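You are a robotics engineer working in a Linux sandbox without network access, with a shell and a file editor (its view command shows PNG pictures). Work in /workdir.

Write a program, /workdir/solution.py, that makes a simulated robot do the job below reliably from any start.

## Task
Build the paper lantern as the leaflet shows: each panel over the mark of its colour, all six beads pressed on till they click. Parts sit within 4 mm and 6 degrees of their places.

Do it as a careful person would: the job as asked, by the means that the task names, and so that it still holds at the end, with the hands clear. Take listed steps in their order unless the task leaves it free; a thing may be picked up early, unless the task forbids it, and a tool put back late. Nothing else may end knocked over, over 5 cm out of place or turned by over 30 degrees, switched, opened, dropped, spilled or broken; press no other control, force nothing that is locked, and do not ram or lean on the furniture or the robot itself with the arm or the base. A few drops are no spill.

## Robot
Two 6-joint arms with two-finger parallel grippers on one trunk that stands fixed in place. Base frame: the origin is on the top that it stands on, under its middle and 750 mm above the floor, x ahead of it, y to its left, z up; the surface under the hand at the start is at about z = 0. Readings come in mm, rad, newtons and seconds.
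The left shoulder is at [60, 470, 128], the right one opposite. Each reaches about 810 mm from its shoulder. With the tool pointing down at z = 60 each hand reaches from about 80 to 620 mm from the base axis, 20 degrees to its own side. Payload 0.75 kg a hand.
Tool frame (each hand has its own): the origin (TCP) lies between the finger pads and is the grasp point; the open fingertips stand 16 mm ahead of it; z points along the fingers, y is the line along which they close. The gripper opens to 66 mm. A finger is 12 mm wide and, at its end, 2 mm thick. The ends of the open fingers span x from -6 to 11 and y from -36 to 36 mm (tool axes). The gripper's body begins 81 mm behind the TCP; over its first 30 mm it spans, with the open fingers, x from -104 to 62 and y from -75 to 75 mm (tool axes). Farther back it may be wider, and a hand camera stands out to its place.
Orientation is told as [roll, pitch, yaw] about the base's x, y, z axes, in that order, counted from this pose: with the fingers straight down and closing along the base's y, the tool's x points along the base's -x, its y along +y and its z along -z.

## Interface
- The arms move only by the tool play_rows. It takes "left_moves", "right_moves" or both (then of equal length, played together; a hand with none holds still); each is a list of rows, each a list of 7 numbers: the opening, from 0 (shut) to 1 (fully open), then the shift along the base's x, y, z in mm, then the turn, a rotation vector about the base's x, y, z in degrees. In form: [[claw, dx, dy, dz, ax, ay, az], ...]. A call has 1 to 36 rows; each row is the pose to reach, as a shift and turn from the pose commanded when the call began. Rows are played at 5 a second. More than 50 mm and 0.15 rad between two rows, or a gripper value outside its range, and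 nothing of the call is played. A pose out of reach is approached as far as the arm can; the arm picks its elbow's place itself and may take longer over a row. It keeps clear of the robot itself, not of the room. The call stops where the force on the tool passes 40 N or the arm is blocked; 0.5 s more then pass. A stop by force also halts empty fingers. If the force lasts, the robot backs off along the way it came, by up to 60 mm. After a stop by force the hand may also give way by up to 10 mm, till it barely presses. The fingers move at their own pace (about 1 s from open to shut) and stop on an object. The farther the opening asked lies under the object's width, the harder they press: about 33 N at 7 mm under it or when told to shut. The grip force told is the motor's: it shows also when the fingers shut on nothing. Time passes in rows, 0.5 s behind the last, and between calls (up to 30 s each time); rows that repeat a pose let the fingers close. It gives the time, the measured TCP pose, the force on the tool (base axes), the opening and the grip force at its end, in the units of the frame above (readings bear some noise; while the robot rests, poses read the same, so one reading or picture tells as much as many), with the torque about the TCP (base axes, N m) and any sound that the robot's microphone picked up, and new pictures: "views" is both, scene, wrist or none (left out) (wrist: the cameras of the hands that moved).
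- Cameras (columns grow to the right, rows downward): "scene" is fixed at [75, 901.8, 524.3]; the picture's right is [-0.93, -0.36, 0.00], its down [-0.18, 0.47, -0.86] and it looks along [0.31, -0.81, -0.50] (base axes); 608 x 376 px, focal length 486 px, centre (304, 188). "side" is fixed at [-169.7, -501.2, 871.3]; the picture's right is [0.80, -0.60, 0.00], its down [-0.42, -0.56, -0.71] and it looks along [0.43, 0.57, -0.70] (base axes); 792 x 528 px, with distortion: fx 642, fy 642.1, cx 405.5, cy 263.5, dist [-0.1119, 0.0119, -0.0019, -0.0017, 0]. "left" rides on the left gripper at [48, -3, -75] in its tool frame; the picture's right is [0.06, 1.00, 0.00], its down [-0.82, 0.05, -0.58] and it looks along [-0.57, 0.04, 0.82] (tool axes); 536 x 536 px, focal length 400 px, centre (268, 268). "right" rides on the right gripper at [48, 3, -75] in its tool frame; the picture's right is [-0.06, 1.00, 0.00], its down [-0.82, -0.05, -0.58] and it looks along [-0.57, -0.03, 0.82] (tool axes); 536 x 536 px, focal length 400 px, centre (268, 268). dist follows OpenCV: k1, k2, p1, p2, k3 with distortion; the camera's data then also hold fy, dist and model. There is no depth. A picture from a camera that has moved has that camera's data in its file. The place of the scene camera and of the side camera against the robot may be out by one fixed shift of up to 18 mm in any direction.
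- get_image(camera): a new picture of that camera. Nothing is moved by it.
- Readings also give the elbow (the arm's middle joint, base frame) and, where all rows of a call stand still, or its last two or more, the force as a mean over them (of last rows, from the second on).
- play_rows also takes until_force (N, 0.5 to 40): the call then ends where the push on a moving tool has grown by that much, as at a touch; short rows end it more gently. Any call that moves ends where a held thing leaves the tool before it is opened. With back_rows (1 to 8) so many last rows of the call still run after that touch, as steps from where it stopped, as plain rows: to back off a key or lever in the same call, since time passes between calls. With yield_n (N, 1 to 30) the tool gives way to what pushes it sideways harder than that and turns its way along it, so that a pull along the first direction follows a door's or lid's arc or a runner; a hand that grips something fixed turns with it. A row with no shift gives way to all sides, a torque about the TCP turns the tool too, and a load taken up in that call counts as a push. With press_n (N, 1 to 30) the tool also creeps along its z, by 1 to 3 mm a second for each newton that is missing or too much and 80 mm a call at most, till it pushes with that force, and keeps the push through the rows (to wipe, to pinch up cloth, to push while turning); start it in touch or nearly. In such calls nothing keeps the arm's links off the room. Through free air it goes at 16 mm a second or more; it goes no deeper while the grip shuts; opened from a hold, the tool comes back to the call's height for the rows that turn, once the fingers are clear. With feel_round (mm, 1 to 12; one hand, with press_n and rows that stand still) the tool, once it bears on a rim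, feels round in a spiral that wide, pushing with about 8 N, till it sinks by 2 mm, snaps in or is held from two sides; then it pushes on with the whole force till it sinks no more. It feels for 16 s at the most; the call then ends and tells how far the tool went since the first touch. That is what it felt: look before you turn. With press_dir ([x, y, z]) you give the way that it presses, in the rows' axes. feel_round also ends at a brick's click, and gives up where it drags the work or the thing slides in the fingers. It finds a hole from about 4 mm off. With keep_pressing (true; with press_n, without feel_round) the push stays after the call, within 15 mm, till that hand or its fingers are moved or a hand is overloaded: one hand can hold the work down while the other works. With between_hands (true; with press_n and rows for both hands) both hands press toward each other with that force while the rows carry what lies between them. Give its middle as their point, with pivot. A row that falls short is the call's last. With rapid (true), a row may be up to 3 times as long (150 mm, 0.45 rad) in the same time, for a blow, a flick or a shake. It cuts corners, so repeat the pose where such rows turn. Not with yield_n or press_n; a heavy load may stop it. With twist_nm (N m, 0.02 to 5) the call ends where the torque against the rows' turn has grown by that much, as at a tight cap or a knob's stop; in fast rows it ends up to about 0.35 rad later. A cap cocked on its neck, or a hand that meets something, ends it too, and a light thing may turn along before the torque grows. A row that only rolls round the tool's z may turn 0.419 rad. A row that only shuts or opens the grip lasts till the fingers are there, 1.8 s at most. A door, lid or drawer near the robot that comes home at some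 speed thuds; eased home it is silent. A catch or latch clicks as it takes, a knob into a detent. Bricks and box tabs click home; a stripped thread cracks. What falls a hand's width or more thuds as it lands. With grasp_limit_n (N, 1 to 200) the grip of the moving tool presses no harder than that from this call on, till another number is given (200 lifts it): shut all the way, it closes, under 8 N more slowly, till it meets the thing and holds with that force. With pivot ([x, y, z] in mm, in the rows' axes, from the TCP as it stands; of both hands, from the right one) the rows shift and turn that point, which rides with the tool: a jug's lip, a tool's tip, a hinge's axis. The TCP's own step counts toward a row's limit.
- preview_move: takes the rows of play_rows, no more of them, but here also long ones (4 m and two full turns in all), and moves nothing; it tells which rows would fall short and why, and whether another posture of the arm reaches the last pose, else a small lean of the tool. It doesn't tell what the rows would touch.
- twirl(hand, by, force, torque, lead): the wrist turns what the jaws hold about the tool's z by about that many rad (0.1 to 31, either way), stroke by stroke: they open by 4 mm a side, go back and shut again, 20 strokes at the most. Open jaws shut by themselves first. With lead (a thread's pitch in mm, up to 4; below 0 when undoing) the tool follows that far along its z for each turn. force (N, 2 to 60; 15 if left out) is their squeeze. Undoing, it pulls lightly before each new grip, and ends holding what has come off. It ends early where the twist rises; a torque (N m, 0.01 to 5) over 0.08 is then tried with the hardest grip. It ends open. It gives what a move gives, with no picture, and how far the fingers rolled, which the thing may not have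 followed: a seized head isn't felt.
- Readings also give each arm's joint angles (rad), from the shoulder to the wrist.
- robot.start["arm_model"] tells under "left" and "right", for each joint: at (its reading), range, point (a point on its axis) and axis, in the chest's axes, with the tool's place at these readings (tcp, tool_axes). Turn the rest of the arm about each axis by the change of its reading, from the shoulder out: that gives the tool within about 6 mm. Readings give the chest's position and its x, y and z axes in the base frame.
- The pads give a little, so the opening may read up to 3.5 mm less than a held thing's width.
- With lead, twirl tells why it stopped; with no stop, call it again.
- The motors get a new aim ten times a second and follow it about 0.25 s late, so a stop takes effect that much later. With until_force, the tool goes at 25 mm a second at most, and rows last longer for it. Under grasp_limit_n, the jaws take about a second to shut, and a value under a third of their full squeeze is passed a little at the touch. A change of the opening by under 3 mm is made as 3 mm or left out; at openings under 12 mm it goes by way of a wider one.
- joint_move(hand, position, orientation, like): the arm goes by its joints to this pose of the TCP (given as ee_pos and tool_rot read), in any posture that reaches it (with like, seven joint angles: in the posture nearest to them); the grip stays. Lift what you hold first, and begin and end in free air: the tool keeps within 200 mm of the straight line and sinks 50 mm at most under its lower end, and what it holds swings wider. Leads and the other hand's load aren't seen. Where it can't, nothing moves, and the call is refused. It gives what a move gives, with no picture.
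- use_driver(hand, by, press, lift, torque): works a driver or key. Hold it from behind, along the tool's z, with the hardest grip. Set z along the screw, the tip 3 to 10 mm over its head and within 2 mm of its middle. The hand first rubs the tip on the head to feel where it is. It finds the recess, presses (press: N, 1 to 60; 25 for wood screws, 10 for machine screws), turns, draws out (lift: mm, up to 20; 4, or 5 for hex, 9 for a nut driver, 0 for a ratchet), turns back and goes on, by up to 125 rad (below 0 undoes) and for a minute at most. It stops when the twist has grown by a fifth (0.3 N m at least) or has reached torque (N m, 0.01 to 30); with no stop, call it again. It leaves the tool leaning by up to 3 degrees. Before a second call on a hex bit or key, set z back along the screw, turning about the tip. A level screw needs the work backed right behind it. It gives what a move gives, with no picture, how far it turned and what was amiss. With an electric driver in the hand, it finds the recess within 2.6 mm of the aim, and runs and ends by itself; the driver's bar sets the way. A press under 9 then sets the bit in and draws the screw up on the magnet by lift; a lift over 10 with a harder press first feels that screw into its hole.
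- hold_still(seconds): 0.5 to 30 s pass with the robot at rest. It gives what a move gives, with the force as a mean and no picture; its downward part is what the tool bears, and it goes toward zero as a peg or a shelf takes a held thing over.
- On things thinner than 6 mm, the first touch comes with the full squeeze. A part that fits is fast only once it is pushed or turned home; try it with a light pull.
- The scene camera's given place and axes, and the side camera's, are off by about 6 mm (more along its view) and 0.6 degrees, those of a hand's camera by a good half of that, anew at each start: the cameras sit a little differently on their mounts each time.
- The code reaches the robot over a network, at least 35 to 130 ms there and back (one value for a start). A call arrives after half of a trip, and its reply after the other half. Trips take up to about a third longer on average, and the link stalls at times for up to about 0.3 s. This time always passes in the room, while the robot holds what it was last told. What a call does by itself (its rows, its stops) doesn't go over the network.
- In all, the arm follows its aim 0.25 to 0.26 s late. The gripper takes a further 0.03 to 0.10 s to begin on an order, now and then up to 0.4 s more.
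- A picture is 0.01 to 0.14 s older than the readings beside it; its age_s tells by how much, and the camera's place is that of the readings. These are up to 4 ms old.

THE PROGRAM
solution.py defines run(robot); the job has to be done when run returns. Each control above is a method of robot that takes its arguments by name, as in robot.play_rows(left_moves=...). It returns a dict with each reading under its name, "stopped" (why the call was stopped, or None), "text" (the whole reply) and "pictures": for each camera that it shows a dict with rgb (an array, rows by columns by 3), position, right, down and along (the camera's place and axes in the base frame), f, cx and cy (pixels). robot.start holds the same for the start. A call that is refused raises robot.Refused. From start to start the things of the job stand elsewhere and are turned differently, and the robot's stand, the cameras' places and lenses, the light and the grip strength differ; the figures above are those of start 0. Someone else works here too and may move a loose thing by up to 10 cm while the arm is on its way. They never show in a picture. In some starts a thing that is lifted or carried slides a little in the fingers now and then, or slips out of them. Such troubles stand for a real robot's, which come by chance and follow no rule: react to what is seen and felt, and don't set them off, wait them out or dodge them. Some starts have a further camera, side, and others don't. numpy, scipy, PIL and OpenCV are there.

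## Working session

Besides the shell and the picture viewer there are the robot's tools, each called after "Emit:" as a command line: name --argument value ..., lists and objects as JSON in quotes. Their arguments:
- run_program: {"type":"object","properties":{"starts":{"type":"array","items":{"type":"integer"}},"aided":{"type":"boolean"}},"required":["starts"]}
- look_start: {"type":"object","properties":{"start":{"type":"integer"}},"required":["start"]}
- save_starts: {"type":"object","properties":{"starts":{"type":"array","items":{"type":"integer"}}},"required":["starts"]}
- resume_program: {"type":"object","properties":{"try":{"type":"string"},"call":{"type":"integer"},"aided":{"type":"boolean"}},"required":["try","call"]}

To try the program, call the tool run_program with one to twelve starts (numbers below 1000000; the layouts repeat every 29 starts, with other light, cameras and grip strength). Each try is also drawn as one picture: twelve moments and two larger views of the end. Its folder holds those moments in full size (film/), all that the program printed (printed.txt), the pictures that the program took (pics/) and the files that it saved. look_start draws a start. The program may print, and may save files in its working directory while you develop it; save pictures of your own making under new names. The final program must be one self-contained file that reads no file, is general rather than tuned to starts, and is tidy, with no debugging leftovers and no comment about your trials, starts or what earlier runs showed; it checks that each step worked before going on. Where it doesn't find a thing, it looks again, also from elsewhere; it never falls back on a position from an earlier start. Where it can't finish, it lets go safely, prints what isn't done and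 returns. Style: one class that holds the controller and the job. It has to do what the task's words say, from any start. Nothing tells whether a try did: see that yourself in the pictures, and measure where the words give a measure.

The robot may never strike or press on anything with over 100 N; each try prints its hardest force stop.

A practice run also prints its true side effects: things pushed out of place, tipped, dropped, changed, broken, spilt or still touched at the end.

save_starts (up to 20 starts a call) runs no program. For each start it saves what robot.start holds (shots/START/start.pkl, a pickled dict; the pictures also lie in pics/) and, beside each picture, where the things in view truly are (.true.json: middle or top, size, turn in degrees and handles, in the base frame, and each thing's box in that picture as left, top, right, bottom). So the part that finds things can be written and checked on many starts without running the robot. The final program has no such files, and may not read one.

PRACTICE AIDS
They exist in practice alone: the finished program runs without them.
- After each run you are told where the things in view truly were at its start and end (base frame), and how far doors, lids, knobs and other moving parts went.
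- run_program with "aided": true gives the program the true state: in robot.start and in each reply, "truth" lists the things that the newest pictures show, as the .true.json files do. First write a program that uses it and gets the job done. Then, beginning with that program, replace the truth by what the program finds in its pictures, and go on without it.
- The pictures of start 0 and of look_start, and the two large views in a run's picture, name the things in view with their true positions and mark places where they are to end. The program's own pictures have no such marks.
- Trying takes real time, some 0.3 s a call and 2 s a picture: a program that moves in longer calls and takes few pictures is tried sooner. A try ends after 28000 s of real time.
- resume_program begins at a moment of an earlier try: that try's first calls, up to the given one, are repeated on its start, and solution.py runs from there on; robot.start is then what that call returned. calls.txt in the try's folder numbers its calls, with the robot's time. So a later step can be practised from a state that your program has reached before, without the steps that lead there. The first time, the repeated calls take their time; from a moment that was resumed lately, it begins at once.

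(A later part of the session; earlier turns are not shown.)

```bash
cd /workdir; cat src/e_hand.py
```

```text
    # ------------------------------------------------------------ choosing grasps

    def fitness(self, arm, frames, part):
        """How good these poses of the open hand are: their room, of which the body wants more than the
        fingertips, less a little for a twisted wrist. Also gives their postures, the last first."""
        room, path, spread = np.inf, [None], part.pinch.spread
        for frame in frames:
            q = self.posture(arm, frame, path[-1]) if frame[2, 2] < -0.2 else None
            if q is None:
                return -np.inf, None
            room = np.minimum(room, self.room(arm, self.balls(arm, q, spread, False), (part,)))
            if room.min() < 1:
                return -np.inf, None
            path.append(q)
        room -= np.r_[np.clip(-hand_balls(round(spread))[:, 2] / 10, 0, 8), np.full(8, 8)]
        return -3 * np.log(np.exp(-room / 3).sum() + 0.02) - abs(q[3]) - abs(q[5]), path[:0:-1]

    def ranked(self, arm, part, options, poses):
        """Yields the fitness and the option for those whose poses the hand can take, the best first."""
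        rated = sorted(((*self.fitness(arm, poses(option), part), option) for option in options),
                       key=lambda item: -item[0])
        for margin, cost in ((8, 0), (3, 8)):
            for score, path, option in rated:
                if path and self.allowed(arm, path, part.pinch.spread, margin):
                    yield score - cost, option

    def best_seat(self, arm, part, hold, seats):
        """The fitness and the pose of the best of these seats for a part that is held so."""
        above = KINDS[part.kind].above
        rises = np.linspace(0, above, int(above / 20) + 1)
        return next(self.ranked(arm, part, seats, lambda seat: [raised(seat @ inverse(hold), rise) for rise in rises]),
                    (-np.inf, None))

    def plan(self, arm, part, holds, seats):
        """The fitness and the pose, in the part's frame, of the best grasp that fits one of the seats.

        holds are pairs of a cost and the grasps that have it."""
        def approach(grasp):
            frames = [backed(part.frame @ grasp, back) for back in (0, 20, 50)]
            return frames + [raised(frames[-1], 50)]

        best_score, best = -np.inf, None
        for cost, grasps in sorted(holds, key=lambda item: item[0]):
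            if 8 - cost < best_score:
                break
            grasps = self.ranked(arm, part, grasps, approach)
            for score, grasp in itertools.islice(grasps, 3):
                if score - cost < best_score:
                    break
                if seats is not None:
                    score = min(score, self.best_seat(arm, part, inverse(grasp), seats)[0])
                if score - cost > best_score:
                    best_score, best = score - cost, grasp
        return best_score, best

    # ------------------------------------------------------------ taking and placing

    def take(self, arm, part, grasp, hover, lift):
        """Looks at the part once more, grips it and lifts it."""
        if grasp is None:
            raise RuntimeError(f"no room to take the {part.kind}")
        arm.claw = part.pinch.spread / OPENING
        self.go(arm, backed(part.frame @ grasp, hover))
        views = [self.look(arm)]
        fit = self.locate(part, views, (0.02, 0.02, 0.01, 6, 6, 0.5))
        if not self.is_shown(part, views, fit):
            raise RuntimeError(f"the {part.kind} is not where it was")
        part.frame = part.origin = fit.frame
        self.close_on(arm, part, part.frame @ grasp)
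        self.slide(arm, raised(self.tool(arm), lift), step=10.0)

    def close_on(self, arm, part, tool):
        """Brings the open fingers around a part and grips it."""
        self.settle(arm, backed(tool, 16), tool[:3, 2], within=1.1)
        self.slide(arm, tool, step=3.0, touching=True)
        arrived = not self.reply["stopped"] and apart(self.tool(arm), tool) < part.pinch.play
        if not arrived or abs(self.grip(arm, 0) + 1.5 - part.pinch.width) > min(3.5, part.pinch.width / 2):
            self.grip(arm, part.pinch.spread)
            self.slide(arm, backed(tool, 45))
            raise RuntimeError(f"the fingers missed the {part.kind}")
        miss = apply(inverse(tool), self.tool(arm)[:3, 3])
        arm.held, arm.pinch, arm.hold = part, part.pinch, shifted(inverse(tool) @ part.frame, -miss * (1, 0, 1))

    def check_hold(self, arm, views):
        """Measures how the part sits in the fingers, between which it may have slid."""
        for _ in range(3):
            fit = self.locate(arm.held, views, (0.03, 0.06, 0.03, 4, 1, 4), backed(self.tool(arm), -12))
            arm.hold, arm.held.frame = inverse(self.tool(arm)) @ fit.frame, fit.frame
            if fit.share > 0.33:
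                break

    def register(self, view, least):
        """How far the lantern lies in this view from where it is thought to be; None if too little of it fits."""
        landmark, slack = (self.seated("roof") or [self.base])[0], (1e-4, 1e-4, 0.01, 3, 3, 0.7)
        pixels = view["f"] / apart(view["cam"], landmark.frame)
        fit = self.fit(landmark, [view], None, (max(4 * pixels, 5), max(2 * pixels, 3), 3, 2), slack)
        if fit.share < 0.35:
            fit = max(fit, self.locate(landmark, [view], slack), key=lambda fit: fit.good)
        if fit.looked > 35 and fit.share < least:
            return None
        return fit.frame @ inverse(landmark.frame) if fit.good > 20 else np.eye(4)

    def aligned(self, views):
        """Those views that show the lantern, with their cameras placed by it."""
        shifts = [self.register(view, 0.18) for view in views]
        return [{**view, "cam": inverse(shift) @ view["cam"]} for view, shift in zip(views, shifts) if shift is not None]

    def aim(self, arm, *looks):
        """Measures where the lantern and the held part are, with these looks of the other hand too."""
        target = raised(arm.held.frame, -70 if arm.held is self.roof else 0)[:3, 3]
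        others, own = self.see(self.other(arm), target, *looks), self.look(arm)
        shift = self.register(own, 0.28)
        if shift is None:
            self.doubted = True
            raise RuntimeError("the lantern is not where it was")
        self.move_lantern(shift @ self.base.frame)
        self.check_hold(arm, [own] + self.aligned(others))

    def lower(self, arm, seat):
        """Lowers what is held to its seat; False if it catches."""
        tool, engage = seat @ inverse(arm.hold), KINDS[arm.held.kind].engage
        self.settle(arm, raised(tool, engage + 4), -UP, arm.hold[:3, 3], within=0.8)
        for height in sorted({max(engage - 8, -1.5), -1.5}, reverse=True):
            moved = self.slide(arm, raised(tool, height), step=5.0, touching=True)
            if not moved or arm.held.frame[2, 3] - seat[2, 3] > max(height, 0) + 4:
                self.slide(arm, raised(tool, engage + 15))
                return False
        return True

    def put(self, arm, seats, *looks):
        """Sets what is held on the best of these seats on the base, and gives that seat.

        Where it catches, it is tried a little to each side."""
        part, kind = arm.held, KINDS[arm.held.kind]
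        seat = self.best_seat(arm, part, arm.hold, self.on_base(seats))[1]
        if seat is None:
            raise RuntimeError(f"no room to place the {part.kind}")
        self.go(arm, raised(seat @ inverse(arm.hold), kind.above))
        if kind.above > kind.engage + 40:
            self.slide(arm, raised(seat @ inverse(arm.hold), kind.engage + 25))
        seat = inverse(self.base.frame) @ seat
        for attempt in range(6):
            self.aim(arm, *looks)
            if self.lower(arm, shifted(self.base.frame @ seat, 1.2 * (attempt > 0) * level(0.8 * np.pi * attempt))):
                return seat
        self.slide(arm, raised(self.base.frame @ seat @ inverse(arm.hold), kind.above))
        raise RuntimeError(f"the {part.kind} does not go on")

    def push(self, arm, force, width=None):
        """Presses straight down with this force, sets the fingers to the width if given, and lets up again."""
        torque = self.chain(arm, arm.q)[1][3:].T @ -UP
        rest = arm.q + arm.sag
        self.send(arm, [rest + torque * force * share / STIFFNESS + np.sign(torque) * BAND * min(1, 3 * share)
                        for share in (0.2, 0.4, 0.6, 0.8, 1, 1, 1)])
        if width:
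            self.grip(arm, width)
        self.send(arm, self.swing(arm, arm.command, arm.q + arm.sag, 10.0) + [arm.q + arm.sag])
        arm.lead = np.zeros(6)

    def release(self, arm, way):
        """Opens the fingers and draws them off what they held."""
        tool, arm.held = self.tool(arm), None
        if arm.opening < arm.pinch.spread - 3:
            self.grip(arm, arm.pinch.spread)
        self.slide(arm, shifted(tool, way), step=12.0)

    def leave(self, arm, seat):
        """Lets go of a part that is on its seat."""
        part = arm.held
        part.seat, part.frame = seat, self.base.frame @ seat
        if part.kind == "bead":
            self.let_bead_go(arm)
        self.release(arm, max(55, KINDS[part.kind].above) * UP)
        self.verify(arm, part)

    def let_bead_go(self, arm):
        """Opens the fingers while they press down, until the bead stays behind when they rise."""
        bead, arm.held = arm.held, None
        for _ in range(4):
            self.push(arm, 12, 24)
            self.grip(arm, 30)
            tool, search = self.tool(arm), ((16, 10, 6, 3, 2), (0.01, 0.01, 0.01, 4, 4, 0.3))
            frame = self.fit(bead, [self.look(arm)], None, *search).frame
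            self.slide(arm, raised(tool, 12), step=5.0)
            view = self.look(arm)
            stayed, came = (self.fit(bead, [view], shift @ frame, *search).share
                            for shift in (np.eye(4), self.tool(arm) @ inverse(tool)))
            if stayed > came:
                return
            self.slide(arm, tool, step=5.0, touching=True)
            self.grip(arm, 0)
        self.push(arm, 20, 40)

    def verify(self, arm, part):
        """Looks whether a part is on its seat, if need be from two more sides; if not, it is forgotten."""
        views = [self.look(arm)]
        for looks in ((), ((220, -45, 35), (220, 45, 35))):
            views += self.aligned(self.see(arm, apply(part.frame, SHAPES[part.kind][-1][:, 2].max() * UP), *looks))
            fit = self.locate(part, views, (0.02, 0.02, 0.02, 3, 3, 2))
            if fit.share > 0.3 and apart(fit.frame, part.frame) < 5:
                return
        self.forget([part])
        raise RuntimeError(f"the {part.kind} is not on its seat")

    # ------------------------------------------------------------ parts that lie awkwardly

    def spare_seats(self, part, lying):
        """Poses for a part at the clearest place on the board; lying, it can be stood up from there."""
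        places = apply(self.board.frame, list(itertools.product(range(-125, 126, 25), range(-80, 81, 20), [BOARD_TOP])))
        room = np.min([distance(other.shape, other.frame, places + 12 * UP) for other in self.parts
                       if other is not part and other is not self.board], 0)
        reach = np.linalg.norm(places[:, :2] - self.shoulder(self.left)[:2], axis=1)
        place, kind = places[np.argmax(np.minimum(room, 70) - np.abs(reach - 320) / 6)], KINDS[part.kind]
        if not lying:
            return [yawed(turn, place) for turn in ALL_ROUND]
        tipped = pose(rotation((0, np.pi / 2, 0)), (-kind.middle, 0, kind.width / 2))
        again = backed(tool_pose(kind.middle * UP, 0, np.radians(50)), 17 if part.kind == "post" else 12)
        seats = [seat for seat in (yawed(turn, place) @ tipped for turn in ALL_ROUND)
                 if self.room(self.left, placed_balls(SKINS[part.kind], seat), (part, self.board)).min() > 4]
        seats = self.ranked(self.left, part, seats, lambda seat: [backed(seat @ again, back) for back in (0, 50)])
        return [seat @ yawed(roll) for _, seat in itertools.islice(seats, 6) for roll in ALL_ROUND]

    def set_down(self, arm, seats):
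        """Puts what is held down in one of these poses and lets go."""
        part = arm.held
        seat = self.best_seat(arm, part, arm.hold, seats)[1]
        if seat is None:
            raise RuntimeError(f"no room to set the {part.kind} down")
        self.go(arm, raised(seat @ inverse(arm.hold), 35))
        self.check_hold(arm, [self.look(arm)])
        tool = seat @ inverse(arm.hold)
        self.settle(arm, raised(tool, 10), -UP, within=2.5)
        self.slide(arm, raised(tool, -2), step=4.0, touching=True)
        part.frame = seat
        self.release(arm, -45 * tool[:3, 2])

    def rearrange(self, part):
        """Moves a part to a clear place: upright if it can stand and be stood up at once, else lying."""
        kind = KINDS[part.kind]
        middle, depth = kind.middle * UP, 6 if part.kind == "candle" else 12.5
        across = [(abs(lean) / 20, all_round(backed(tool_pose(middle, 0, np.radians(lean)), depth)))
                  for lean in range(-130, 131, 10)]
        as_upright = inverse(part.frame) @ pose(None, apply(part.frame, middle) - middle)
        anyhow = [(4 * back + cost, [as_upright @ backed(grasp, back) for grasp in grasps])
                  for cost, grasps in across for back in (2, 4) if part.kind == "bead" and cost < 3]
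        for lying in (part.kind == "post", True):
            seats = self.spare_seats(part, lying)
            grasp = self.plan(self.left, part, across + anyhow * lying, seats)[1]
            if grasp is not None:
                break
        self.take(self.left, part, grasp, 45, 35)
        self.set_down(self.left, seats)

    def take_upright(self, part, holds, seats, hover):
        """Takes a bead or the candle for one of the seats, after rearranging it if need be."""
        for _ in range(5):
            if not self.identify(part):
                raise RuntimeError(f"the {part.kind} is not where it was")
            score, grasp = self.plan(self.left, part, holds, seats) if tilt_of(part.frame) < 25 else (-np.inf, None)
            if grasp is not None:
                return self.take(self.left, part, grasp, hover, 35)
            self.rearrange(part)
        raise RuntimeError(f"the {part.kind} does not stand up")

    def take_fallen_post(self, post, seats):
        """Takes a lying post slantwise and with the fingertips well down, after turning it round if need be."""
        for survey in (self.survey_board, self.survey_roof, self.survey_panels):
            survey()
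        holds = [(back + (lean - height) / 20, all_round(backed(tool_pose(height * UP, 0, np.radians(lean)), back)))
                 for lean in (30, 45, 60, 72) for back in (6, 10, 13, 15, 17) for height in (130, 105)]
        for _ in range(2):
            grasp = self.plan(self.left, post, holds, seats)[1]
            if grasp is not None:
                return self.take(self.left, post, backed(grasp, -2), 60, 45)
            self.rearrange(post)
        raise RuntimeError("no room to take the post")
```

```bash
cd /workdir; cat src/f_job.py src/z_tail.py; cat devrun.py; cat lg.sh
```

```text
    # ------------------------------------------------------------ the steps

    def on_base(self, seats):
        return [self.base.frame @ seat for seat in seats]

    def vacant(self, kind, places):
        """Of these places on the base, the one without such a part that is farthest from the left shoulder."""
        taken = [part.seat[:2, 3] for part in self.seated(kind)]
        places = [place for place in places if all(np.linalg.norm(place[:2] - spot) > 25 for spot in taken)]
        return max(places, key=lambda place: np.linalg.norm(apply(self.base.frame, place) - self.shoulder(self.left)))

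    def find(self, kind, survey, colour=None):
        """The loose part of a kind that is nearest to the base, or another after a failure; looks if none is known."""
        for look in (False, True):
            if look:
                survey()
            parts = [part for part in self.loose(kind) if part.colour == colour]
            if parts:
                parts.sort(key=lambda part: apart(part.frame, self.base.frame) * (1 + tilt_of(part.frame) / 45))
                return parts[self.failures // 2 % len(parts)]
        raise RuntimeError(f"no {kind} found")

    def set_post(self):
        arm = self.left
        hole = self.vacant("post", [POST_CIRCLE * level(k * np.pi / 3) + HOLE_FLOOR * UP for k in range(6)])
        seats = [yawed(turn, hole) for turn in ALL_ROUND]
        if not arm.held:
            post = self.find("post", self.survey_posts)
            if tilt_of(post.frame) > 15:
                self.take_fallen_post(post, self.on_base(seats))
            else:
                holds = [(lean / 2, all_round(tool_pose(136 * UP, 0, np.radians(lean)))) for lean in (0, 10, 20)]
                self.take(arm, post, self.plan(arm, post, holds, self.on_base(seats))[1], 60, 45)
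        looks = [(300, 0, 55)] if tilt_of(arm.hold) < 155 else []
        self.leave(arm, self.put(arm, seats, *looks))
        if looks:
            self.park(self.right)

    def set_candle(self):
        arm = self.left
        seats = [yawed(turn, BASE_TOP * UP) for turn in np.radians(np.arange(0, 360, 5))]
        if not arm.held:
            holds = [(cost, all_round(tool_pose(46 * UP, 0, np.radians(lean))))
                     for cost, lean in ((0, 22), (1, 30), (2, -15))]
            self.take_upright(self.find("candle", self.survey_board), holds, self.on_base(seats), 60)
        self.leave(arm, self.put(arm, seats))

    def set_roof(self):
        seats = [yawed(k * np.pi / 3, (HOLE_FLOOR + POST_SHOULDER) * UP) for k in range(6)]
        if not self.left.held and not self.right.held:
            self.park(self.left)
            self.survey_roof()
            self.survey_panels()
            holds = [(lean / 4, all_round(tool_pose(37 * UP, 0, np.radians(lean)))) for lean in range(0, 70, 10)]
            plans = [(*self.plan(arm, self.roof, holds, self.on_base(seats)), arm) for arm in self.arms]
            _, grasp, arm = max(plans, key=lambda plan: plan[0])
            self.take(arm, self.roof, grasp, 70, 40)
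        arm = self.left if self.left.held else self.right
        self.leave(arm, self.put(arm, seats, (350, -20, 55), (350, 25, 55)))
        self.park(self.right)
        views = self.see(self.left, self.roof.frame[:3, 3], (230, -40, 25), (230, 40, 25))
        fit = self.fit(self.roof, views, None, (7, 4, 2), (0.05, 0.05, 0.02, 3, 3, 9))
        self.roof.seat, self.roof.frame = inverse(self.base.frame) @ fit.frame, fit.frame

    def set_bead(self):
        arm = self.left
        pin = self.vacant("bead", [apply(self.roof.seat, POST_CIRCLE * level(k * np.pi / 3) + ROOF_THICK * UP)
                                   for k in range(6)])
        seats = [yawed(turn, pin) for turn in ALL_ROUND]
        if not arm.held:
            holds = [(abs(lean) / 4, all_round(backed(tool_pose(5 * UP, 0, np.radians(lean)), 16)))
                     for lean in (0, 10, 20, -10, -20)]
            self.take_upright(self.find("bead", self.survey_board), holds, self.on_base(seats), 45)
        wanted = self.clicks + 1
        seat, bead = self.put(arm, seats), arm.held
        self.press_home(arm, (14, 20, 26, 32), wanted)
        self.leave(arm, seat)
        for _ in range(3):
            if self.clicks < wanted:
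                self.thumb(bead)

    def press_home(self, arm, forces, wanted):
        """Presses harder and harder till so many beads have clicked."""
        for force in forces:
            if self.clicks < wanted:
                self.push(arm, force)

    def thumb(self, bead):
        """Presses on top of a bead with the shut fingertips."""
        arm, wanted = self.left, self.clicks + 1
        holds = [(lean / 4, all_round(backed(tool_pose(19 * UP, 0, np.radians(lean)), 16))) for lean in (0, 10, 20)]
        touch = self.plan(arm, bead, holds, None)[1]
        if touch is None:
            raise RuntimeError("no room to press the bead")
        arm.claw = KINDS["bead"].spread / OPENING
        self.go(arm, raised(bead.frame @ touch, 40))
        tool = self.locate(bead, [self.look(arm)], (0.01, 0.01, 0.01, 4, 4, 1)).frame @ touch
        self.grip(arm, 0)
        self.settle(arm, raised(tool, 6), -UP, 16 * UP)
        self.slide(arm, raised(tool, -1), step=3.0, touching=True)
        self.press_home(arm, (20, 30, 38, 46), wanted)
        self.slide(arm, raised(tool, 40))
        self.grip(arm, KINDS["bead"].spread)

    def press_beads(self):
        """Presses on one bead after the other till all have clicked."""
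        for bead in self.seated("bead"):
            if self.clicks < 6:
                self.thumb(bead)
        if self.clicks < 6:
            raise RuntimeError("a bead does not click")

    def set_panel(self):
        colour = ("red", "yellow", "green")[len(self.seated("panel")) // 2]
        place = self.vacant("panel", [SLOT_APOTHEM * level(side_angle(side)) for side in range(6)
                                      if self.colours[side] == colour])
        if not self.left.held and not self.right.held:
            self.park(self.left)
            self.take_panel(colour)
        if self.left.held and (self.left.pinch is not KINDS["panel"] or self.left.hold[2, 2] > -0.85):
            self.hand_over(self.left, EDGE, [grasp for _, grasps in self.edge_holds() for grasp in grasps])
        if self.right.held:
            self.hand_over(self.right, KINDS["panel"], [self.tab_grasp(offset, 15, 0.0, 4) for offset in (12, 15, 4)])
        self.insert_panel(np.arctan2(place[1], place[0]))

    # ------------------------------------------------------------ panels

    @staticmethod
    def tab_grasp(offset, lean, roll, depth):
        """A hand on a panel's tab, this far along it and leaning out over the nearer end."""
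        return backed(tool_pose((0, offset, 143), -np.sign(offset) * np.pi / 2, np.radians(lean), roll), 16 - depth)

    @staticmethod
    def edge_holds():
        """Costs and grasps on a long edge of a panel."""
        return [(16 + abs(lean - 90) / 10 + abs(height - 70) / 10,
                 [backed(tool_pose((0, -12, height), np.pi / 2, np.radians(lean), roll), 16) for roll in (np.pi, 0)])
                for height in (70, 45, 95) for lean in (90, 110, 70, 130, 50)]

    @staticmethod
    def wide_holds(cost, heights, depths, leans):
        """Costs and grasps across a panel's width, with the fingertips so deep beyond its middle."""
        return [(cost - depth + abs(lean - 90) / 10,
                 [backed(tool_pose(height * UP, 0, np.radians(lean), roll), 16 - depth)
                  for height in heights for roll in (0, np.pi)]) for depth in depths for lean in leans]

    def take_panel(self, colour):
        """Takes a panel of this colour: by a corner of its tab or, if it has fallen, wherever there is room."""
        self.find("panel", self.survey_panels, colour)
        ways = ((KINDS["panel"], [(abs(lean - 50), [self.tab_grasp(-21, lean, np.pi, 11)]) for lean in (50, 58, 44)]),
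                (EDGE, self.edge_holds()), (TAB_ENDS, self.wide_holds(24, [150], (8, 4, 0), range(45, 136, 15))),
                (SIDES, self.wide_holds(30, (115, 70, 25), (7, 3, 1), range(60, 121, 15))))
        panels, plans = [panel for panel in self.loose("panel") if panel.colour == colour], []
        for panel, turn, arm, (pinch, holds) in itertools.product(panels, (0, np.pi), self.arms, ways):
            if pinch is KINDS["panel"] or tilt_of(panel.frame) > 12:
                frame, panel.frame, panel.pinch = panel.frame, panel.frame @ yawed(turn), pinch
                score, grasp = self.plan(arm, panel, holds, None)
                luck = self.random.normal(0, 4) * (self.failures > 1)
                plans.append((score - 15 * (arm is self.left) + luck, grasp, arm, panel, panel.frame, pinch))
                panel.frame = frame
        _, grasp, arm, panel, panel.frame, panel.pinch = max(plans, key=lambda plan: plan[0])
        self.take(arm, panel, grasp, 50, 45)

    def meeting_pose(self, giver, grasp):
        """The panel's pose at which both hands have most room, the other one with this grasp; or None."""
        taker, other, best, best_score = self.other(giver), inverse(giver.hold), None, 10.0
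        across = unit(grasp[:3, 2] - other[:3, 2]) * np.sign(self.shoulder(giver)[1])
        up = -unit(grasp[:3, 2] + other[:3, 2])
        between = pose([np.cross(across, up), across, up]) @ pose(None, -(grasp[:3, 3] + other[:3, 3]) / 2)
        for x, y, z, turn, roll in itertools.product((150, 200, 250), (-110, -60, -10, 40), (300, 340),
                                                     (-0.4, -0.2, 0, 0.2, 0.4), (0.3, 0, -0.3)):
            frame = yawed(turn, (x, y, z)) @ pose(rotation((roll, 0, 0))) @ between
            postures = [self.posture(giver, frame @ other, spare=2.0), self.posture(taker, frame @ grasp, spare=2.0)]
            if all(q is not None for q in postures):
                room = min(self.clearances(giver, postures[0]).min(),
                           self.room(taker, self.balls(taker, postures[1])).min(), 35)
                score = room + 10 * min(q[2] for q in postures) - 5 * sum(abs(q[3]) for q in postures)
                if score > best_score:
                    best, best_score = frame, score
        return best

    def hand_over(self, giver, pinch, grasps):
        """Passes the panel to the other hand, which takes it with the first of these grasps that has room."""
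        taker, panel = self.other(giver), giver.held
        self.park(taker)

        def room(option):
            grasp, hold = option
            theirs = placed_balls(hand_balls(round(giver.pinch.spread)), inverse(hold))
            ours = np.vstack([placed_balls(hand_balls(round(pinch.spread)), backed(grasp, back))
                              for back in (0, 25, 55)])
            return min((cdist(ours[:, :3], theirs[:, :3]) - ours[:, 3:] - theirs[:, 3]).min(), 3)

        options = [(grasp, giver.hold @ yawed(turn)) for grasp in grasps for turn in (0, np.pi)]
        for grasp, giver.hold in sorted((option for option in options if room(option) > -2), key=room, reverse=True):
            frame = self.meeting_pose(giver, grasp)
            if frame is not None:
                break
        else:
            raise RuntimeError("no room to pass the panel over")
        self.go(giver, frame @ inverse(giver.hold))
        taker.claw, panel.pinch = pinch.spread / OPENING, pinch
        self.go(taker, backed(panel.frame @ grasp, 55))
        fit = self.locate(panel, [self.look(taker)], (0.03, 0.05, 0.03, 4, 4, 4), backed(self.tool(giver), -12))
        if fit.share < 0.3:
            raise RuntimeError(f"the {taker.name} camera does not see the panel")
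        giver.hold, panel.frame = inverse(self.tool(giver)) @ fit.frame, fit.frame
        self.close_on(taker, panel, fit.frame @ grasp)
        self.release(giver, -60 * self.tool(giver)[:3, 2])
        self.grip(giver, OPENING)

    def way_in(self, angle, flip, lean):
        """A panel's poses from over a slot to its seat: a corner first, and leaning out of its plane at first."""
        slot = (self.roof.frame @ yawed(angle - np.round(yaw_of(self.roof.seat) * 3 / np.pi) * np.pi / 3)
                @ yawed(flip, (SLOT_APOTHEM, 0, ROOF_THICK)))
        return [slot @ pose(rotation((0, np.radians(lean) * max(1 - depth / 90, 0), 0)))
                @ pose(rotation((-np.radians(tip), 0, 0)), (0, along, -depth))
                for depth, along, tip in ((-42, -2.5, 6), (-18, -2.5, 6), (-9, -2.5, 6), (0, -2.5, 6), (0, 1.5, 6),
                                          (7, 1, 5), (16, 0, 2), (40, 0, 0), (65, 0, 0), (90, 0, 0), (120, 0, 0),
                                          (137, 0, 0))]

    def glide(self, arm, frames, step):
        """Takes what is held through these poses, in touch with things; False if it stays behind."""
        path = [arm.q]
        for frame in frames:
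            path += self.line(arm, frame @ inverse(arm.hold), path[-1], step) or path[-1:]
        return self.follow(arm, path[1:], touching=True) and arm.held.frame[2, 3] - frames[-1][2, 3] < 4.5

    def insert_panel(self, angle):
        """Slides the panel down through the roof's slot at this angle into the base's."""
        arm, panel = self.left, self.left.held
        scores = {(flip, lean): self.fitness(arm, [frame @ inverse(arm.hold) for frame in way[:1] + way[6:-1]],
                                             panel)[0] - abs(lean) / 3
                  for flip in (0, np.pi) for lean in range(-16, 17, 4) for way in [self.way_in(angle, flip, lean)]}
        manner = max(scores, key=scores.get)
        self.go(arm, self.way_in(angle, *manner)[0] @ inverse(arm.hold))
        for _ in range(3):
            self.slide(arm, self.way_in(angle, *manner)[1] @ inverse(arm.hold))
            self.aim(arm, (300, 35, 62), (300, -20, 62))
            way = self.way_in(angle, *manner)
            self.settle(arm, way[2] @ inverse(arm.hold), -way[2][:3, 2], arm.hold[:3, 3], within=0.8)
            if self.glide(arm, way[3:7], 2.5):
                break
        else:
            self.slide(arm, way[0] @ inverse(arm.hold))
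            raise RuntimeError("the panel does not enter the roof")
        self.glide(arm, way[7:-1], 10.0)
        pivot = way[-1] @ pose(None, 137 * UP)
        for along, across in ((0, 0), (2, 0), (-2, 0), (0, 2.5), (0, -2.5), (4, 0), (-4, 0), (2, 2.5), (-2, -2.5)):
            swing = pivot @ pose(rotation((along / 128, -across / 128, 0))) @ inverse(pivot)
            if self.glide(arm, [swing @ way[-2], swing @ way[-1]], 5.0):
                return self.leave(arm, inverse(self.base.frame) @ way[-1])
            self.glide(arm, [swing @ way[-2]], 5.0)
        self.glide(arm, way[-3::-1], 10.0)
        raise RuntimeError("the panel does not enter the base")

    # ------------------------------------------------------------ the job

    def missing(self):
        """The steps of the leaflet that are not done yet, in their order."""
        steps = (("post", 6, self.set_post), ("candle", 1, self.set_candle), ("roof", 1, self.set_roof),
                 ("bead", 6, self.set_bead), ("panel", 6, self.set_panel))
        return ([(kind, step) for kind, count, step in steps if len(self.seated(kind)) < count]
                + [("click", self.press_beads)] * (self.clicks < 6))

    def recover(self, kind):
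        """After a failed step: raises the hands, and doubts where the parts of that kind and the base are."""
        for arm in self.arms:
            self.send(arm, [arm.command])
            room = self.clearances(arm, arm.q)
            path = self.line(arm, raised(self.tool(arm), 60)) or self.line(arm, raised(self.tool(arm), 30))
            if room.min() < 50 and path and self.clearances(arm, path[-1])[0] > min(room[0], 10):
                self.follow(arm, path)
            if not arm.held and arm.claw < 1:
                self.grip(arm, OPENING)
        if not self.left.held and not self.right.held:
            self.forget([part for part in self.loose(kind) if part is not self.roof])
        if self.calibrated and (self.doubted or self.failures == 3):
            self.find_lantern()

    def finish(self):
        """Sets down what a hand still holds, clears the hands and tells what is not done."""
        for arm in self.arms:
            try:
                if arm.held:
                    spare = self.spare_seats(arm.held, False) if self.board else []
                    self.set_down(arm, [arm.held.origin] + spare)
                self.park(arm)
            except self.troubles as trouble:
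                self.report(trouble)
        undone = [f"the {kind}" + "s" * (kind not in ("candle", "roof")) for kind, _ in self.missing()]
        print("Not done: " + ", ".join(undone) if undone else "The lantern is built.")

    def build(self):
        while self.missing() and self.failures < 8:
            kind, step = self.missing()[0]
            try:
                if self.failures:
                    self.recover(kind)
                if not self.calibrated:
                    self.start_up()
                    self.survey_base()
                step()
                self.failures = 0
            except self.troubles as trouble:
                self.failures += 1
                self.report(trouble)
        self.finish()

    def report(self, trouble):
        print("Trouble:", trouble)


def run(robot):
    LanternBuilder(robot).build()
"""dev wrapper: logging + checkpoints"""
import sys, pickle, numpy as np, time, traceback, shutil
import lantern
from lantern import *
np.set_printoptions(suppress=True,linewidth=170,precision=2)
def repinch(p): return next((q for q in [*KINDS.values(),EDGE,TAB_ENDS,SIDES] if p is not None and q.width==p.width and q.spread==p.spread),p)
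class Spy:
    def __init__(s,r): s._r=r; s.start=r.start; s.Refused=r.Refused; s.calls=0; s.truth=r.start.get('truth'); s.events=[]
    def __getattr__(s,n):
        f=getattr(s._r,n)
        def g(**k):
            s.calls+=1; o=f(**k)
            if o.get('truth'): s.truth=o['truth']
            extra=[l for l in o['text'].split('\n') if not l.startswith(('left_','right_','time','chest','taken','pictures')) and 'joints allow' not in l]
            extra=[l for l in extra if not l.startswith('stops so far')]
            if n=='preview_move' and 'fall short' in o['text']: s.say('PRV',s.calls,len(list(k.values())[0]),o['text'][21:110].replace('\n',' '))
            if n!='preview_move' and (o.get('stopped') or extra): s.events.append((s.calls,o.get('stopped'),extra)); s.say('EVT',s.calls,o.get('time'),o.get('stopped'),extra)
            return o
        return g
    def say(s,*a):
        with open('dbg.txt','a') as f: print(*a,file=f)
class Dev(LanternBuilder):
    def __init__(s,robot,state=None):
        shutil.copy('/workdir/lantern.py','lantern_used.py')
        r=Spy(robot); s.views=[]
        if state is None and robot.start['time']>0:
            import glob,os
            for f in sorted(glob.glob('/workdir/runs/*/*.pkl'),reverse=True):
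                if os.path.basename(f) in('views.pkl','log.pkl') or f<'/workdir/runs/014': continue
                d=pickle.load(open(f,'rb'))['reply']
                if abs(d['time']-robot.start['time'])<1.2 and np.allclose(d['left_ee_pos'],robot.start['left_ee_pos'],atol=2.5) and np.allclose(d['right_ee_pos'],robot.start['right_ee_pos'],atol=2.5): state=f[14:]; break
            assert state,'no checkpoint'
        if state is None: super().__init__(r)
        else:
            s.__dict__.update(pickle.load(open('/workdir/runs/'+state,'rb'))); s.robot=r; r.calls=s.calls0; s.views=[]; s.read(robot.start)
            s.random=np.random.default_rng(0); s.clicks=s.__dict__.get('clicks',len(s.seated('bead'))); s.failures=s.__dict__.get('failures',0); s.doubted=False; s.decoys=s.__dict__.get("decoys",[]); s.colours=s.colours and tuple(s.colours)
            for p in s.parts: p.shape=SHAPES[p.kind]; p.origin=getattr(p,"origin",p.frame); p.pinch=repinch(getattr(p,"pinch",KINDS.get(p.kind)))
            for a in s.arms: a.pinch=repinch(getattr(a,"pinch",a.held and a.held.pinch))
            s.fell=s.__dict__.get("fell",np.zeros(3)); s.troubles=(RuntimeError,ValueError,cv2.error,robot.Refused)
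    def note(s,*a): s.robot.say(f"[{s.robot.calls} t{s.reply['time']:.0f} v{len(s.views)}]",*[np.round(x,2) if isinstance(x,(float,np.ndarray,np.floating)) else x for x in a])
    def look(s,arm):
        v=super().look(arm); w=dict(v); w['arm']=None; w['hand']=arm.name; w['soft']=None; w['free']=np.packbits(v['free']); w['truth']=s.robot.truth; w['call']=s.robot.calls; w['tool']=s.tool(arm); w['opening']=arm.opening; w['parts']=[(p.kind,p.frame) for p in s.parts]; w['held']=[(a.held.kind,s.tool(a)@a.hold) for a in s.arms if a.held]; s.views.append(w); v['n']=len(s.views)-1; return v
    quiet=False
    def fit(s,part,views,frame=None,*a,**k):
        f=super().fit(part,views,frame,*a,**k)
        if part is not None and not s.quiet:
            g=gap(part.frame,f.frame); s.note('  fit',part.kind,len(views),'share %.2f good %.0f'%(f.share,f.good),np.degrees(g[:3]).round(1),g[3:].round(1))
        return f
    def hush(s,name,*a,**k):
        q=s.quiet; s.quiet=True
        try: return getattr(LanternBuilder,name)(s,*a,**k)
        finally: s.quiet=q
    def identify(s,part,*a,**k):
        r=s.hush('identify',part,*a,**k); s.note('identify',part.kind,r,part.frame[:3,3].round(1),'tilt %.0f'%tilt_of(part.frame)); return r
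    def identify_fallen(s,arm,part,spot):
        r=s.hush('identify_fallen',arm,part,spot); s.note('identify_fallen',arm.name,spot.round(),r,apply(part.frame,KINDS[part.kind].middle*UP).round(),part.frame[:3,2],[(t['centre'],t['yaw'],t.get('tilt')) for t in s.truth(part.colour or part.kind) if t.get('tilt',0)>10]); return r
    def sight_base(s,v): r=s.hush('sight_base',v); return r or bool(s.note('NO BASE'))
    def sight_roof(s,v,*a): r=s.hush('sight_roof',v,*a); return r or bool(s.note('NO ROOF'))
    def settle(s,arm,*a,**k):
        c=s.robot.calls; m=super().settle(arm,*a,**k); s.note('  settle %.2f in %d'%(m,s.robot.calls-c)); return m
    def slide(s,arm,target,*a,**k):
        r=super().slide(arm,target,*a,**k)
        if k.get('touching'): s.note('  slide lag',(s.tool(arm)-target)[:3,3].round(1),s.reply[arm.name+'_ft_force'],'open',arm.opening)
        return r
    def glide(s,arm,tools,*a,**k):
        r=super().glide(arm,tools,*a,**k); s.note('  glide',r,(s.tool(arm)-tools[-1])[:3,3].round(1),s.reply[arm.name+'_ft_force'],'open',arm.opening); return r
    def push(s,arm,force,*a): super().push(arm,force,*a); s.note('  push',force,(inverse(s.roof.frame)@arm.held.frame)[:3,3].round(1) if arm.held else s.tool(arm)[:3,3],s.reply[arm.name+'_ft_force'],'open',arm.opening)
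    def grip(s,arm,w,**k):
        r=super().grip(arm,w,**k); s.note('  grip',arm.name,w,'->',r,s.reply[arm.name+'_grasp_force']); return r
    def plan(s,arm,part,*a,**k):
        t=time.process_time(); r=super().plan(arm,part,*a,**k); r[1] is None and part.kind=='panel' or s.note('plan',arm.name,part.kind,part.frame[:3,3].round(),'score %.1f'%r[0],'lean',r[1] is not None and round(180-tilt_of(r[1])),'cpu %.1f'%(time.process_time()-t)); return r
    def report(s,trouble): s.note('TROUBLE',trouble,where(traceback.format_exc())); print('Trouble',s.robot.calls,trouble); s.mark('t%d'%s.robot.calls); s.failures+=4*(s.failures>=4)
    def missing(s):
        n=sum(p.seat is not None for p in s.parts)
        if n!=s.__dict__.get('done',-1): s.done=n; s.mark('s%02d'%n); pickle.dump(s.views,open('views.pkl','wb'))
        return super().missing()
    def check_hold(s,arm,views):
        old=arm.hold; super().check_hold(arm,views); d=arm.hold@inverse(old)
        s.note('  hold',arm.held.kind,np.degrees(rotvec(d)).round(1),(apply(d,(0,0,12))-(0,0,12)).round(1),'open',arm.opening)
    def locate(s,part,views,*a,**k):
        f=s.hush('locate',part,views,*a,**k); g=gap(part.frame,f.frame)
        s.note('  locate',sys._getframe(1).f_code.co_name,part.kind,len(views),'share %.2f good %.0f'%(f.share,f.good),np.degrees(g[:3]).round(1),g[3:].round(1)); return f
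    def truth(s,name): return [t for t in s.robot.truth or [] if name in t['name']]
    def mark(s,name):
        s.calls0=s.robot.calls; s.note('CHECKPOINT',name)
        pickle.dump({k:v for k,v in s.__dict__.items() if k not in('robot','views','troubles')},open(name+'.pkl','wb'))
    def dump(s):
        s.mark('end'); pickle.dump(s.views,open('views.pkl','wb'))
def where(tb): return ' < '.join(reversed([l.split(' in ')[-1].strip()+':'+l.split('line ')[1].split(',')[0] for l in tb.split('\n') if l.startswith('  File') and 'devrun' not in l]))
def main(robot,f=lambda b:b.build(),state=None,cls=Dev):
    b=cls(robot,state)
    try: f(b)
    except Exception: tb=traceback.format_exc(); print(tb[-120:]); b.note(' < '.join(reversed([l.split(' in ')[-1].strip()+':'+l.split('line ')[1].split(',')[0] for l in tb.split('\n') if l.startswith('  File')])),tb.split('\n')[-2])
    finally: b.dump()

class Dropper(Dev):
    """practice only: lets the held part fall during a chosen move. drops = [(caller name, hand, kind, share of the move)]"""
    drops=[]
    def send(s,arm,commands):
        names=[]; f=sys._getframe(1)
        while f: names.append(f.f_code.co_name); f=f.f_back
        if Dropper.drops and arm.held and len(commands)>4 :
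            name,hand,kind,share,*least=Dropper.drops[0]
            if name in names and hand==arm.name and kind==arm.held.kind and not s.other(arm).held and len(s.seated(kind))>=sum(least):
                Dropper.drops.pop(0); held=arm.held
                super().send(arm,commands[:max(1,int(len(commands)*share))])
                s.note('LET FALL',kind,held.frame[:3,3].round(),'tilt %.0f'%tilt_of(held.frame))
                arm.held=None; s.grip(arm,arm.pinch.spread); s.grip(arm,0); arm.held=held; s.check_grip(arm)
        return super().send(arm,commands)
def dropping(robot,drops,f=lambda b:b.build(),state=None):
    Dropper.drops=list(drops); main(robot,f,state,Dropper)
#!/bin/bash
# lg.sh RUN FROM TO [exclude-regex]
awk -v a=$2 -v b=$3 '{n=$1; if(n=="EVT"||n=="PRV") n=$2; gsub(/\[/,"",n); if(n+0>=a && n+0<=b) print}' /workdir/runs/$1/dbg.txt | grep -v "${4:-CHECKPOINT}" | sed 's/ t[0-9]* v/ v/; s/  */ /g' | cut -c1-${W:-125}
```

```bash
cd /workdir; cat fake.py; cat t49.py; cat t50.py; cat t8.py; grep -n "CHECKPOINT\|TROUBLE" runs/055_start135/dbg.txt | head -40
```

```text
"""kinematic dry run: perfect arm, no pictures (fits return the belief)"""
from dev import *
from lantern import *
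import time, traceback
class Fake(LanternBuilder):
    t=0; clicks=0
    def note(s,*a): print('  ',*a)
    def send(s,arm,cmds,**k):
        s.t+=len(cmds)+3; arm.command=cmds[-1]; arm.q=cmds[-1]-arm.sag-arm.lead; arm.opening=max(arm.claw*66,s.width(arm))
        if arm.held: arm.held.frame=s.tool(arm)@arm.hold
        return True
    def width(s,arm):
        if arm.claw>0: return 0
        tip=apply(s.tool(arm),(0,0,10)); p=min([p for p in s.parts if p.kind in KINDS],key=lambda p:distance(p.shape,p.frame,tip[None])[0]); return (arm.pinch if arm.held else p.pinch).width-1.5
    def settle(s,arm,target,*a,**k):
        q=s.posture(arm,target,arm.q,spare=0.)
        if q is None: raise RuntimeError('settle out of reach')
        arm.lead=np.zeros(6); s.send(arm,[q+arm.sag]*20); return 0
    def look(s,arm): return {'cam':s.camera(arm),'arm':arm,'q':arm.q,'f':400}
    def fit(s,part,views,frame=None,*a,**k): return Record(frame=part.frame if frame is None else frame,share=.8,good=200,looked=200)
    def push(s,*a): s.clicks+=1
    def let_bead_go(s,arm): pass
    def is_shown(s,*a): return True
    def allowed(s,arm,path,op,m=3):
        S=s.shoulder(arm)
        for q in path:
            T=s.tool(arm,q); B=apply(T,[(x,y,z) for x,y,z in [(a*39,b*75,-62) for a in(-1,1) for b in (-1,0,1)]+[(0,b*(op/2+25),14) for b in (-1,0,1)]]); r=np.hypot(*(B[:,:2]-S[:2]).T)
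            if (r[B[:,2]<100]<100).any(): return False
        return True
    def identify(s,part):
        n=len(s.see(s.left,apply(part.frame,9*UP),(150,0,12),(150,-60,42),(150,60,42)))
        if n<3: print('only',n,'views')
        return True
    def report(s,t): print('TROUBLE',t,' < '.join(reversed([l.split(' in ')[-1].strip() for l in traceback.format_exc().split('\n') if l.startswith('  File')])))
    def sight_base(s,v): return True
    def take(s,arm,p,g,*a):
        if g is None:
            c=apply(p.frame,9*UP); print('no grasp',p.kind,c.round(),'r',round(np.hypot(c[0]-60,c[1]-470)),p.frame[:3,2].round(2),sorted((round(distance(q.shape,q.frame,c[None])[0]),q.kind) for q in s.parts if q is not p)[:4])
        super().take(arm,p,g,*a)
    def rearrange(s,p): t=tilt_of(p.frame); c=time.process_time(); super().rearrange(p); print('rearranged',p.kind,round(t),'->',round(tilt_of(p.frame)),'cpu %.0f'%(time.process_time()-c))
def fake(run,name='end'):
    b=state(run,name); b.__class__=Fake; del b.note
    for p in b.parts: p.shape=SHAPES[p.kind]; p.pinch=KINDS.get(p.kind)
    for a in b.arms: a.pinch=a.held and a.held.pinch
    b.fell=np.zeros(3); b.clicks=len(b.seated('bead'))
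    b.random=np.random.default_rng(0); b.colours=tuple(b.colours)
    return b
def _go(s,arm,target):
    try: LanternBuilder.go(s,arm,target)
    except RuntimeError:
        q=s.posture(arm,target); print('GO FAIL',arm.name,s.tool(arm)[:3,3],target[:3,3],s.clearances(arm,arm.q),q is not None and s.clearances(arm,q),arm.q,q); raise
Fake.go=_go
from fake import *
import collections
def table(b,part,leans,depth,base=None):
    mid=9*UP; arm=b.left
    for lean in leans:
        row=''
        for g in all_round(backed(tool_pose(mid,0,np.radians(lean)),depth)):
            F=(part.frame if base is None else base)@g; frames=[backed(F,k) for k in (0,20,50)]; frames+=[raised(frames[-1],50)]
            s,path=b.fitness(arm,frames,part)
            if path: row+=' %3.0f'%s
            elif F[2,2]>-.2: row+='   ^'
            elif any(b.posture(arm,f) is None for f in frames): row+='   q'
            else:
                why=collections.Counter()
                for f in frames:
                    B=b.balls(arm,b.posture(arm,f),27,False)
                    for p in b.parts:
                        if p is not part and (distance(p.shape,p.frame,B[:,:3])-B[:,3]).min()<1: why[p.kind[:2]]+=1
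                row+='  '+(why.most_common(1)[0][0] if why else 'tb')
        print('%4d'%lean,row)
if __name__=='__main__':
  b=fake('055_start135','t319'); part=min(b.loose('bead'),key=lambda p:np.linalg.norm(p.frame[:2,3]-(185,400))); print(part.frame[:3,3],np.degrees(yaw_of(part.frame)),b.board.frame[:3,3],b.left.limits.T)
  print('     ',''.join('%4d'%a for a in range(0,360,15)))
  for depth in (12.5,16): print('depth',depth); table(b,part,range(-50,51,10),depth,pose(None,part.frame[:3,3]))
from t49 import *
b=fake('055_start134','t546'); part=min(b.loose('bead'),key=lambda p:np.linalg.norm(p.frame[:2,3]-(182,343))); print(part.frame[:3,3],part.frame[:3,2],b.board.frame[:3,3],b.base.frame[:3,3],[p.frame[:3,3].round() for p in b.loose('bead')])
print('     ',''.join('%4d'%a for a in range(0,360,15)))
table(b,part,range(-130,131,20),12.5)
print('as upright'); table(b,part,range(-50,51,10),14.5,pose(None,apply(part.frame,9*UP)-9*UP))
"""whole-job dry run on a true layout"""
from fake import *
import json,glob
def things(n):
    T={}
    for f in glob.glob(f'/workdir/shots/{n}/pics/*.true.json'):
        for t in json.load(open(f))['things']: T[t['name'],tuple(t['centre'])]=t
    return list(T.values())
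class Dry(Fake):
    def T(s,name): return [t for t in s.things if name in t['name']]
    def fr(s,t,h,extra=0):
        F=yawed(np.radians(t['yaw']+extra))@pose(rotation((0,np.radians(t.get('tilt',0)),0))); return shifted(F,np.array(t['centre'])-h*F[:3,2])
    def sight_base(s,v):
        if not s.base: s.base=s.add_part('base',s.fr(s.T('base')[0],20)); s.colours=('red','yellow','green')*2
        return True
    def sight_roof(s,v,m):
        s.roof=s.roof or s.add_part('roof',s.fr(s.T('roof')[0],22)); return True
    def survey_posts(s):
        for t in s.T('post'): s.add_part('post',s.fr(t,82)); s.add_part('cup',s.fr(t,82))
        s.floors['left']=85.
    def survey_board(s):
        assert not s.board,'second survey'
        c=np.mean([t['centre'] for t in s.T('post')],0); s.board=s.add_part('board',pose(None,(c[0]-100,c[1],0))); s.floors['left']=30.
        s.add_part('candle',s.fr(s.T('candle')[0],34))
        for t in s.T('bead'): s.add_part('bead',s.fr(t,9.5))
        if BEADS: s.forget(s.loose('bead')[1:])
        r=np.random.default_rng(s.n)
        while len(s.loose('bead'))<6:
            p=np.array([r.uniform(190,400),c[1]+r.uniform(-100,100),8]); tilt=r.choice([0,0,0,86,125,154])
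            if min(distance(q.shape,q.frame,p[None]+9*UP)[0] for q in s.parts if q is not s.board)>16: s.add_part('bead',s.fr(dict(yaw=r.uniform(0,360),tilt=tilt,centre=p+9.5*UP),9.5))
    def survey_panels(s):
        if not s.loose('panel'):
            for t in s.T('panel'): t['tilt']=0; F=s.fr(t,76,90); s.add_part('panel',F,t['name'].split()[0]); s.add_part('rack',F)
        s.floors['right']=60.
    def start_up(s):
        for a,l in zip(s.arms,LENS): a.lens=l
        super().start_up()
BEADS=0
LENS=[a.lens for a in state('025_start0').arms]
if __name__=="__main__":
  pass
for n in map(int,sys.argv[1:]) if __name__=="__main__" else []:
    st=pickle.load(open(f'/workdir/shots/{n}/start.pkl','rb')); b=Dry(Record(start=st,Refused=KeyboardInterrupt)); b.things=things(n); b.n=n
    c=time.process_time(); print('== layout',n,len(b.T('post')),len(b.T('panel')))
    try: b.build()
    except Exception: print(traceback.format_exc()[-600:])
    print('rows/5',b.t//5,'cpu %.0f'%(time.process_time()-c),flush=True)
1:[0 t0 v0] CHECKPOINT s00
15:[50 t88 v19] CHECKPOINT s01
29:[67 t119 v22] CHECKPOINT s02
43:[83 t148 v25] CHECKPOINT s03
57:[98 t176 v28] CHECKPOINT s04
71:[113 t204 v31] CHECKPOINT s05
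85:[131 t238 v34] CHECKPOINT s06
100:[167 t303 v45] CHECKPOINT s07
126:[218 t404 v62] CHECKPOINT s08
153:[259 t465 v71] CHECKPOINT s09
195:[319 t479 v75] TROUBLE no room to take the bead take:1527 < rearrange:1717 < take_upright:1728 < set_bead:1816 < build:2046
196:[319 t479 v75] CHECKPOINT t319
212:[360 t524 v84] TROUBLE no clear way travel:1037 < go:1043 < take:1529 < take_upright:1727 < set_bead:1816 < build:2046
213:[360 t524 v84] CHECKPOINT t360
246:[424 t617 v99] CHECKPOINT s10
296:[492 t631 v103] TROUBLE no room to take the bead take:1527 < rearrange:1717 < take_upright:1728 < set_bead:1816 < build:2046
297:[492 t631 v103] CHECKPOINT t492
396:[650 t826 v127] CHECKPOINT s11
420:[685 t889 v135] CHECKPOINT s12
451:[741 t944 v143] CHECKPOINT s13
477:[789 t1002 v151] CHECKPOINT s14
503:[826 t1081 v157] CHECKPOINT s15
530:[862 t1162 v163] CHECKPOINT s16
557:[897 t1241 v169] CHECKPOINT s17
586:[935 t1325 v175] CHECKPOINT s18
616:[970 t1405 v181] CHECKPOINT s19
640:[1005 t1486 v187] CHECKPOINT s20
642:[1008 t1494 v187] CHECKPOINT end
```

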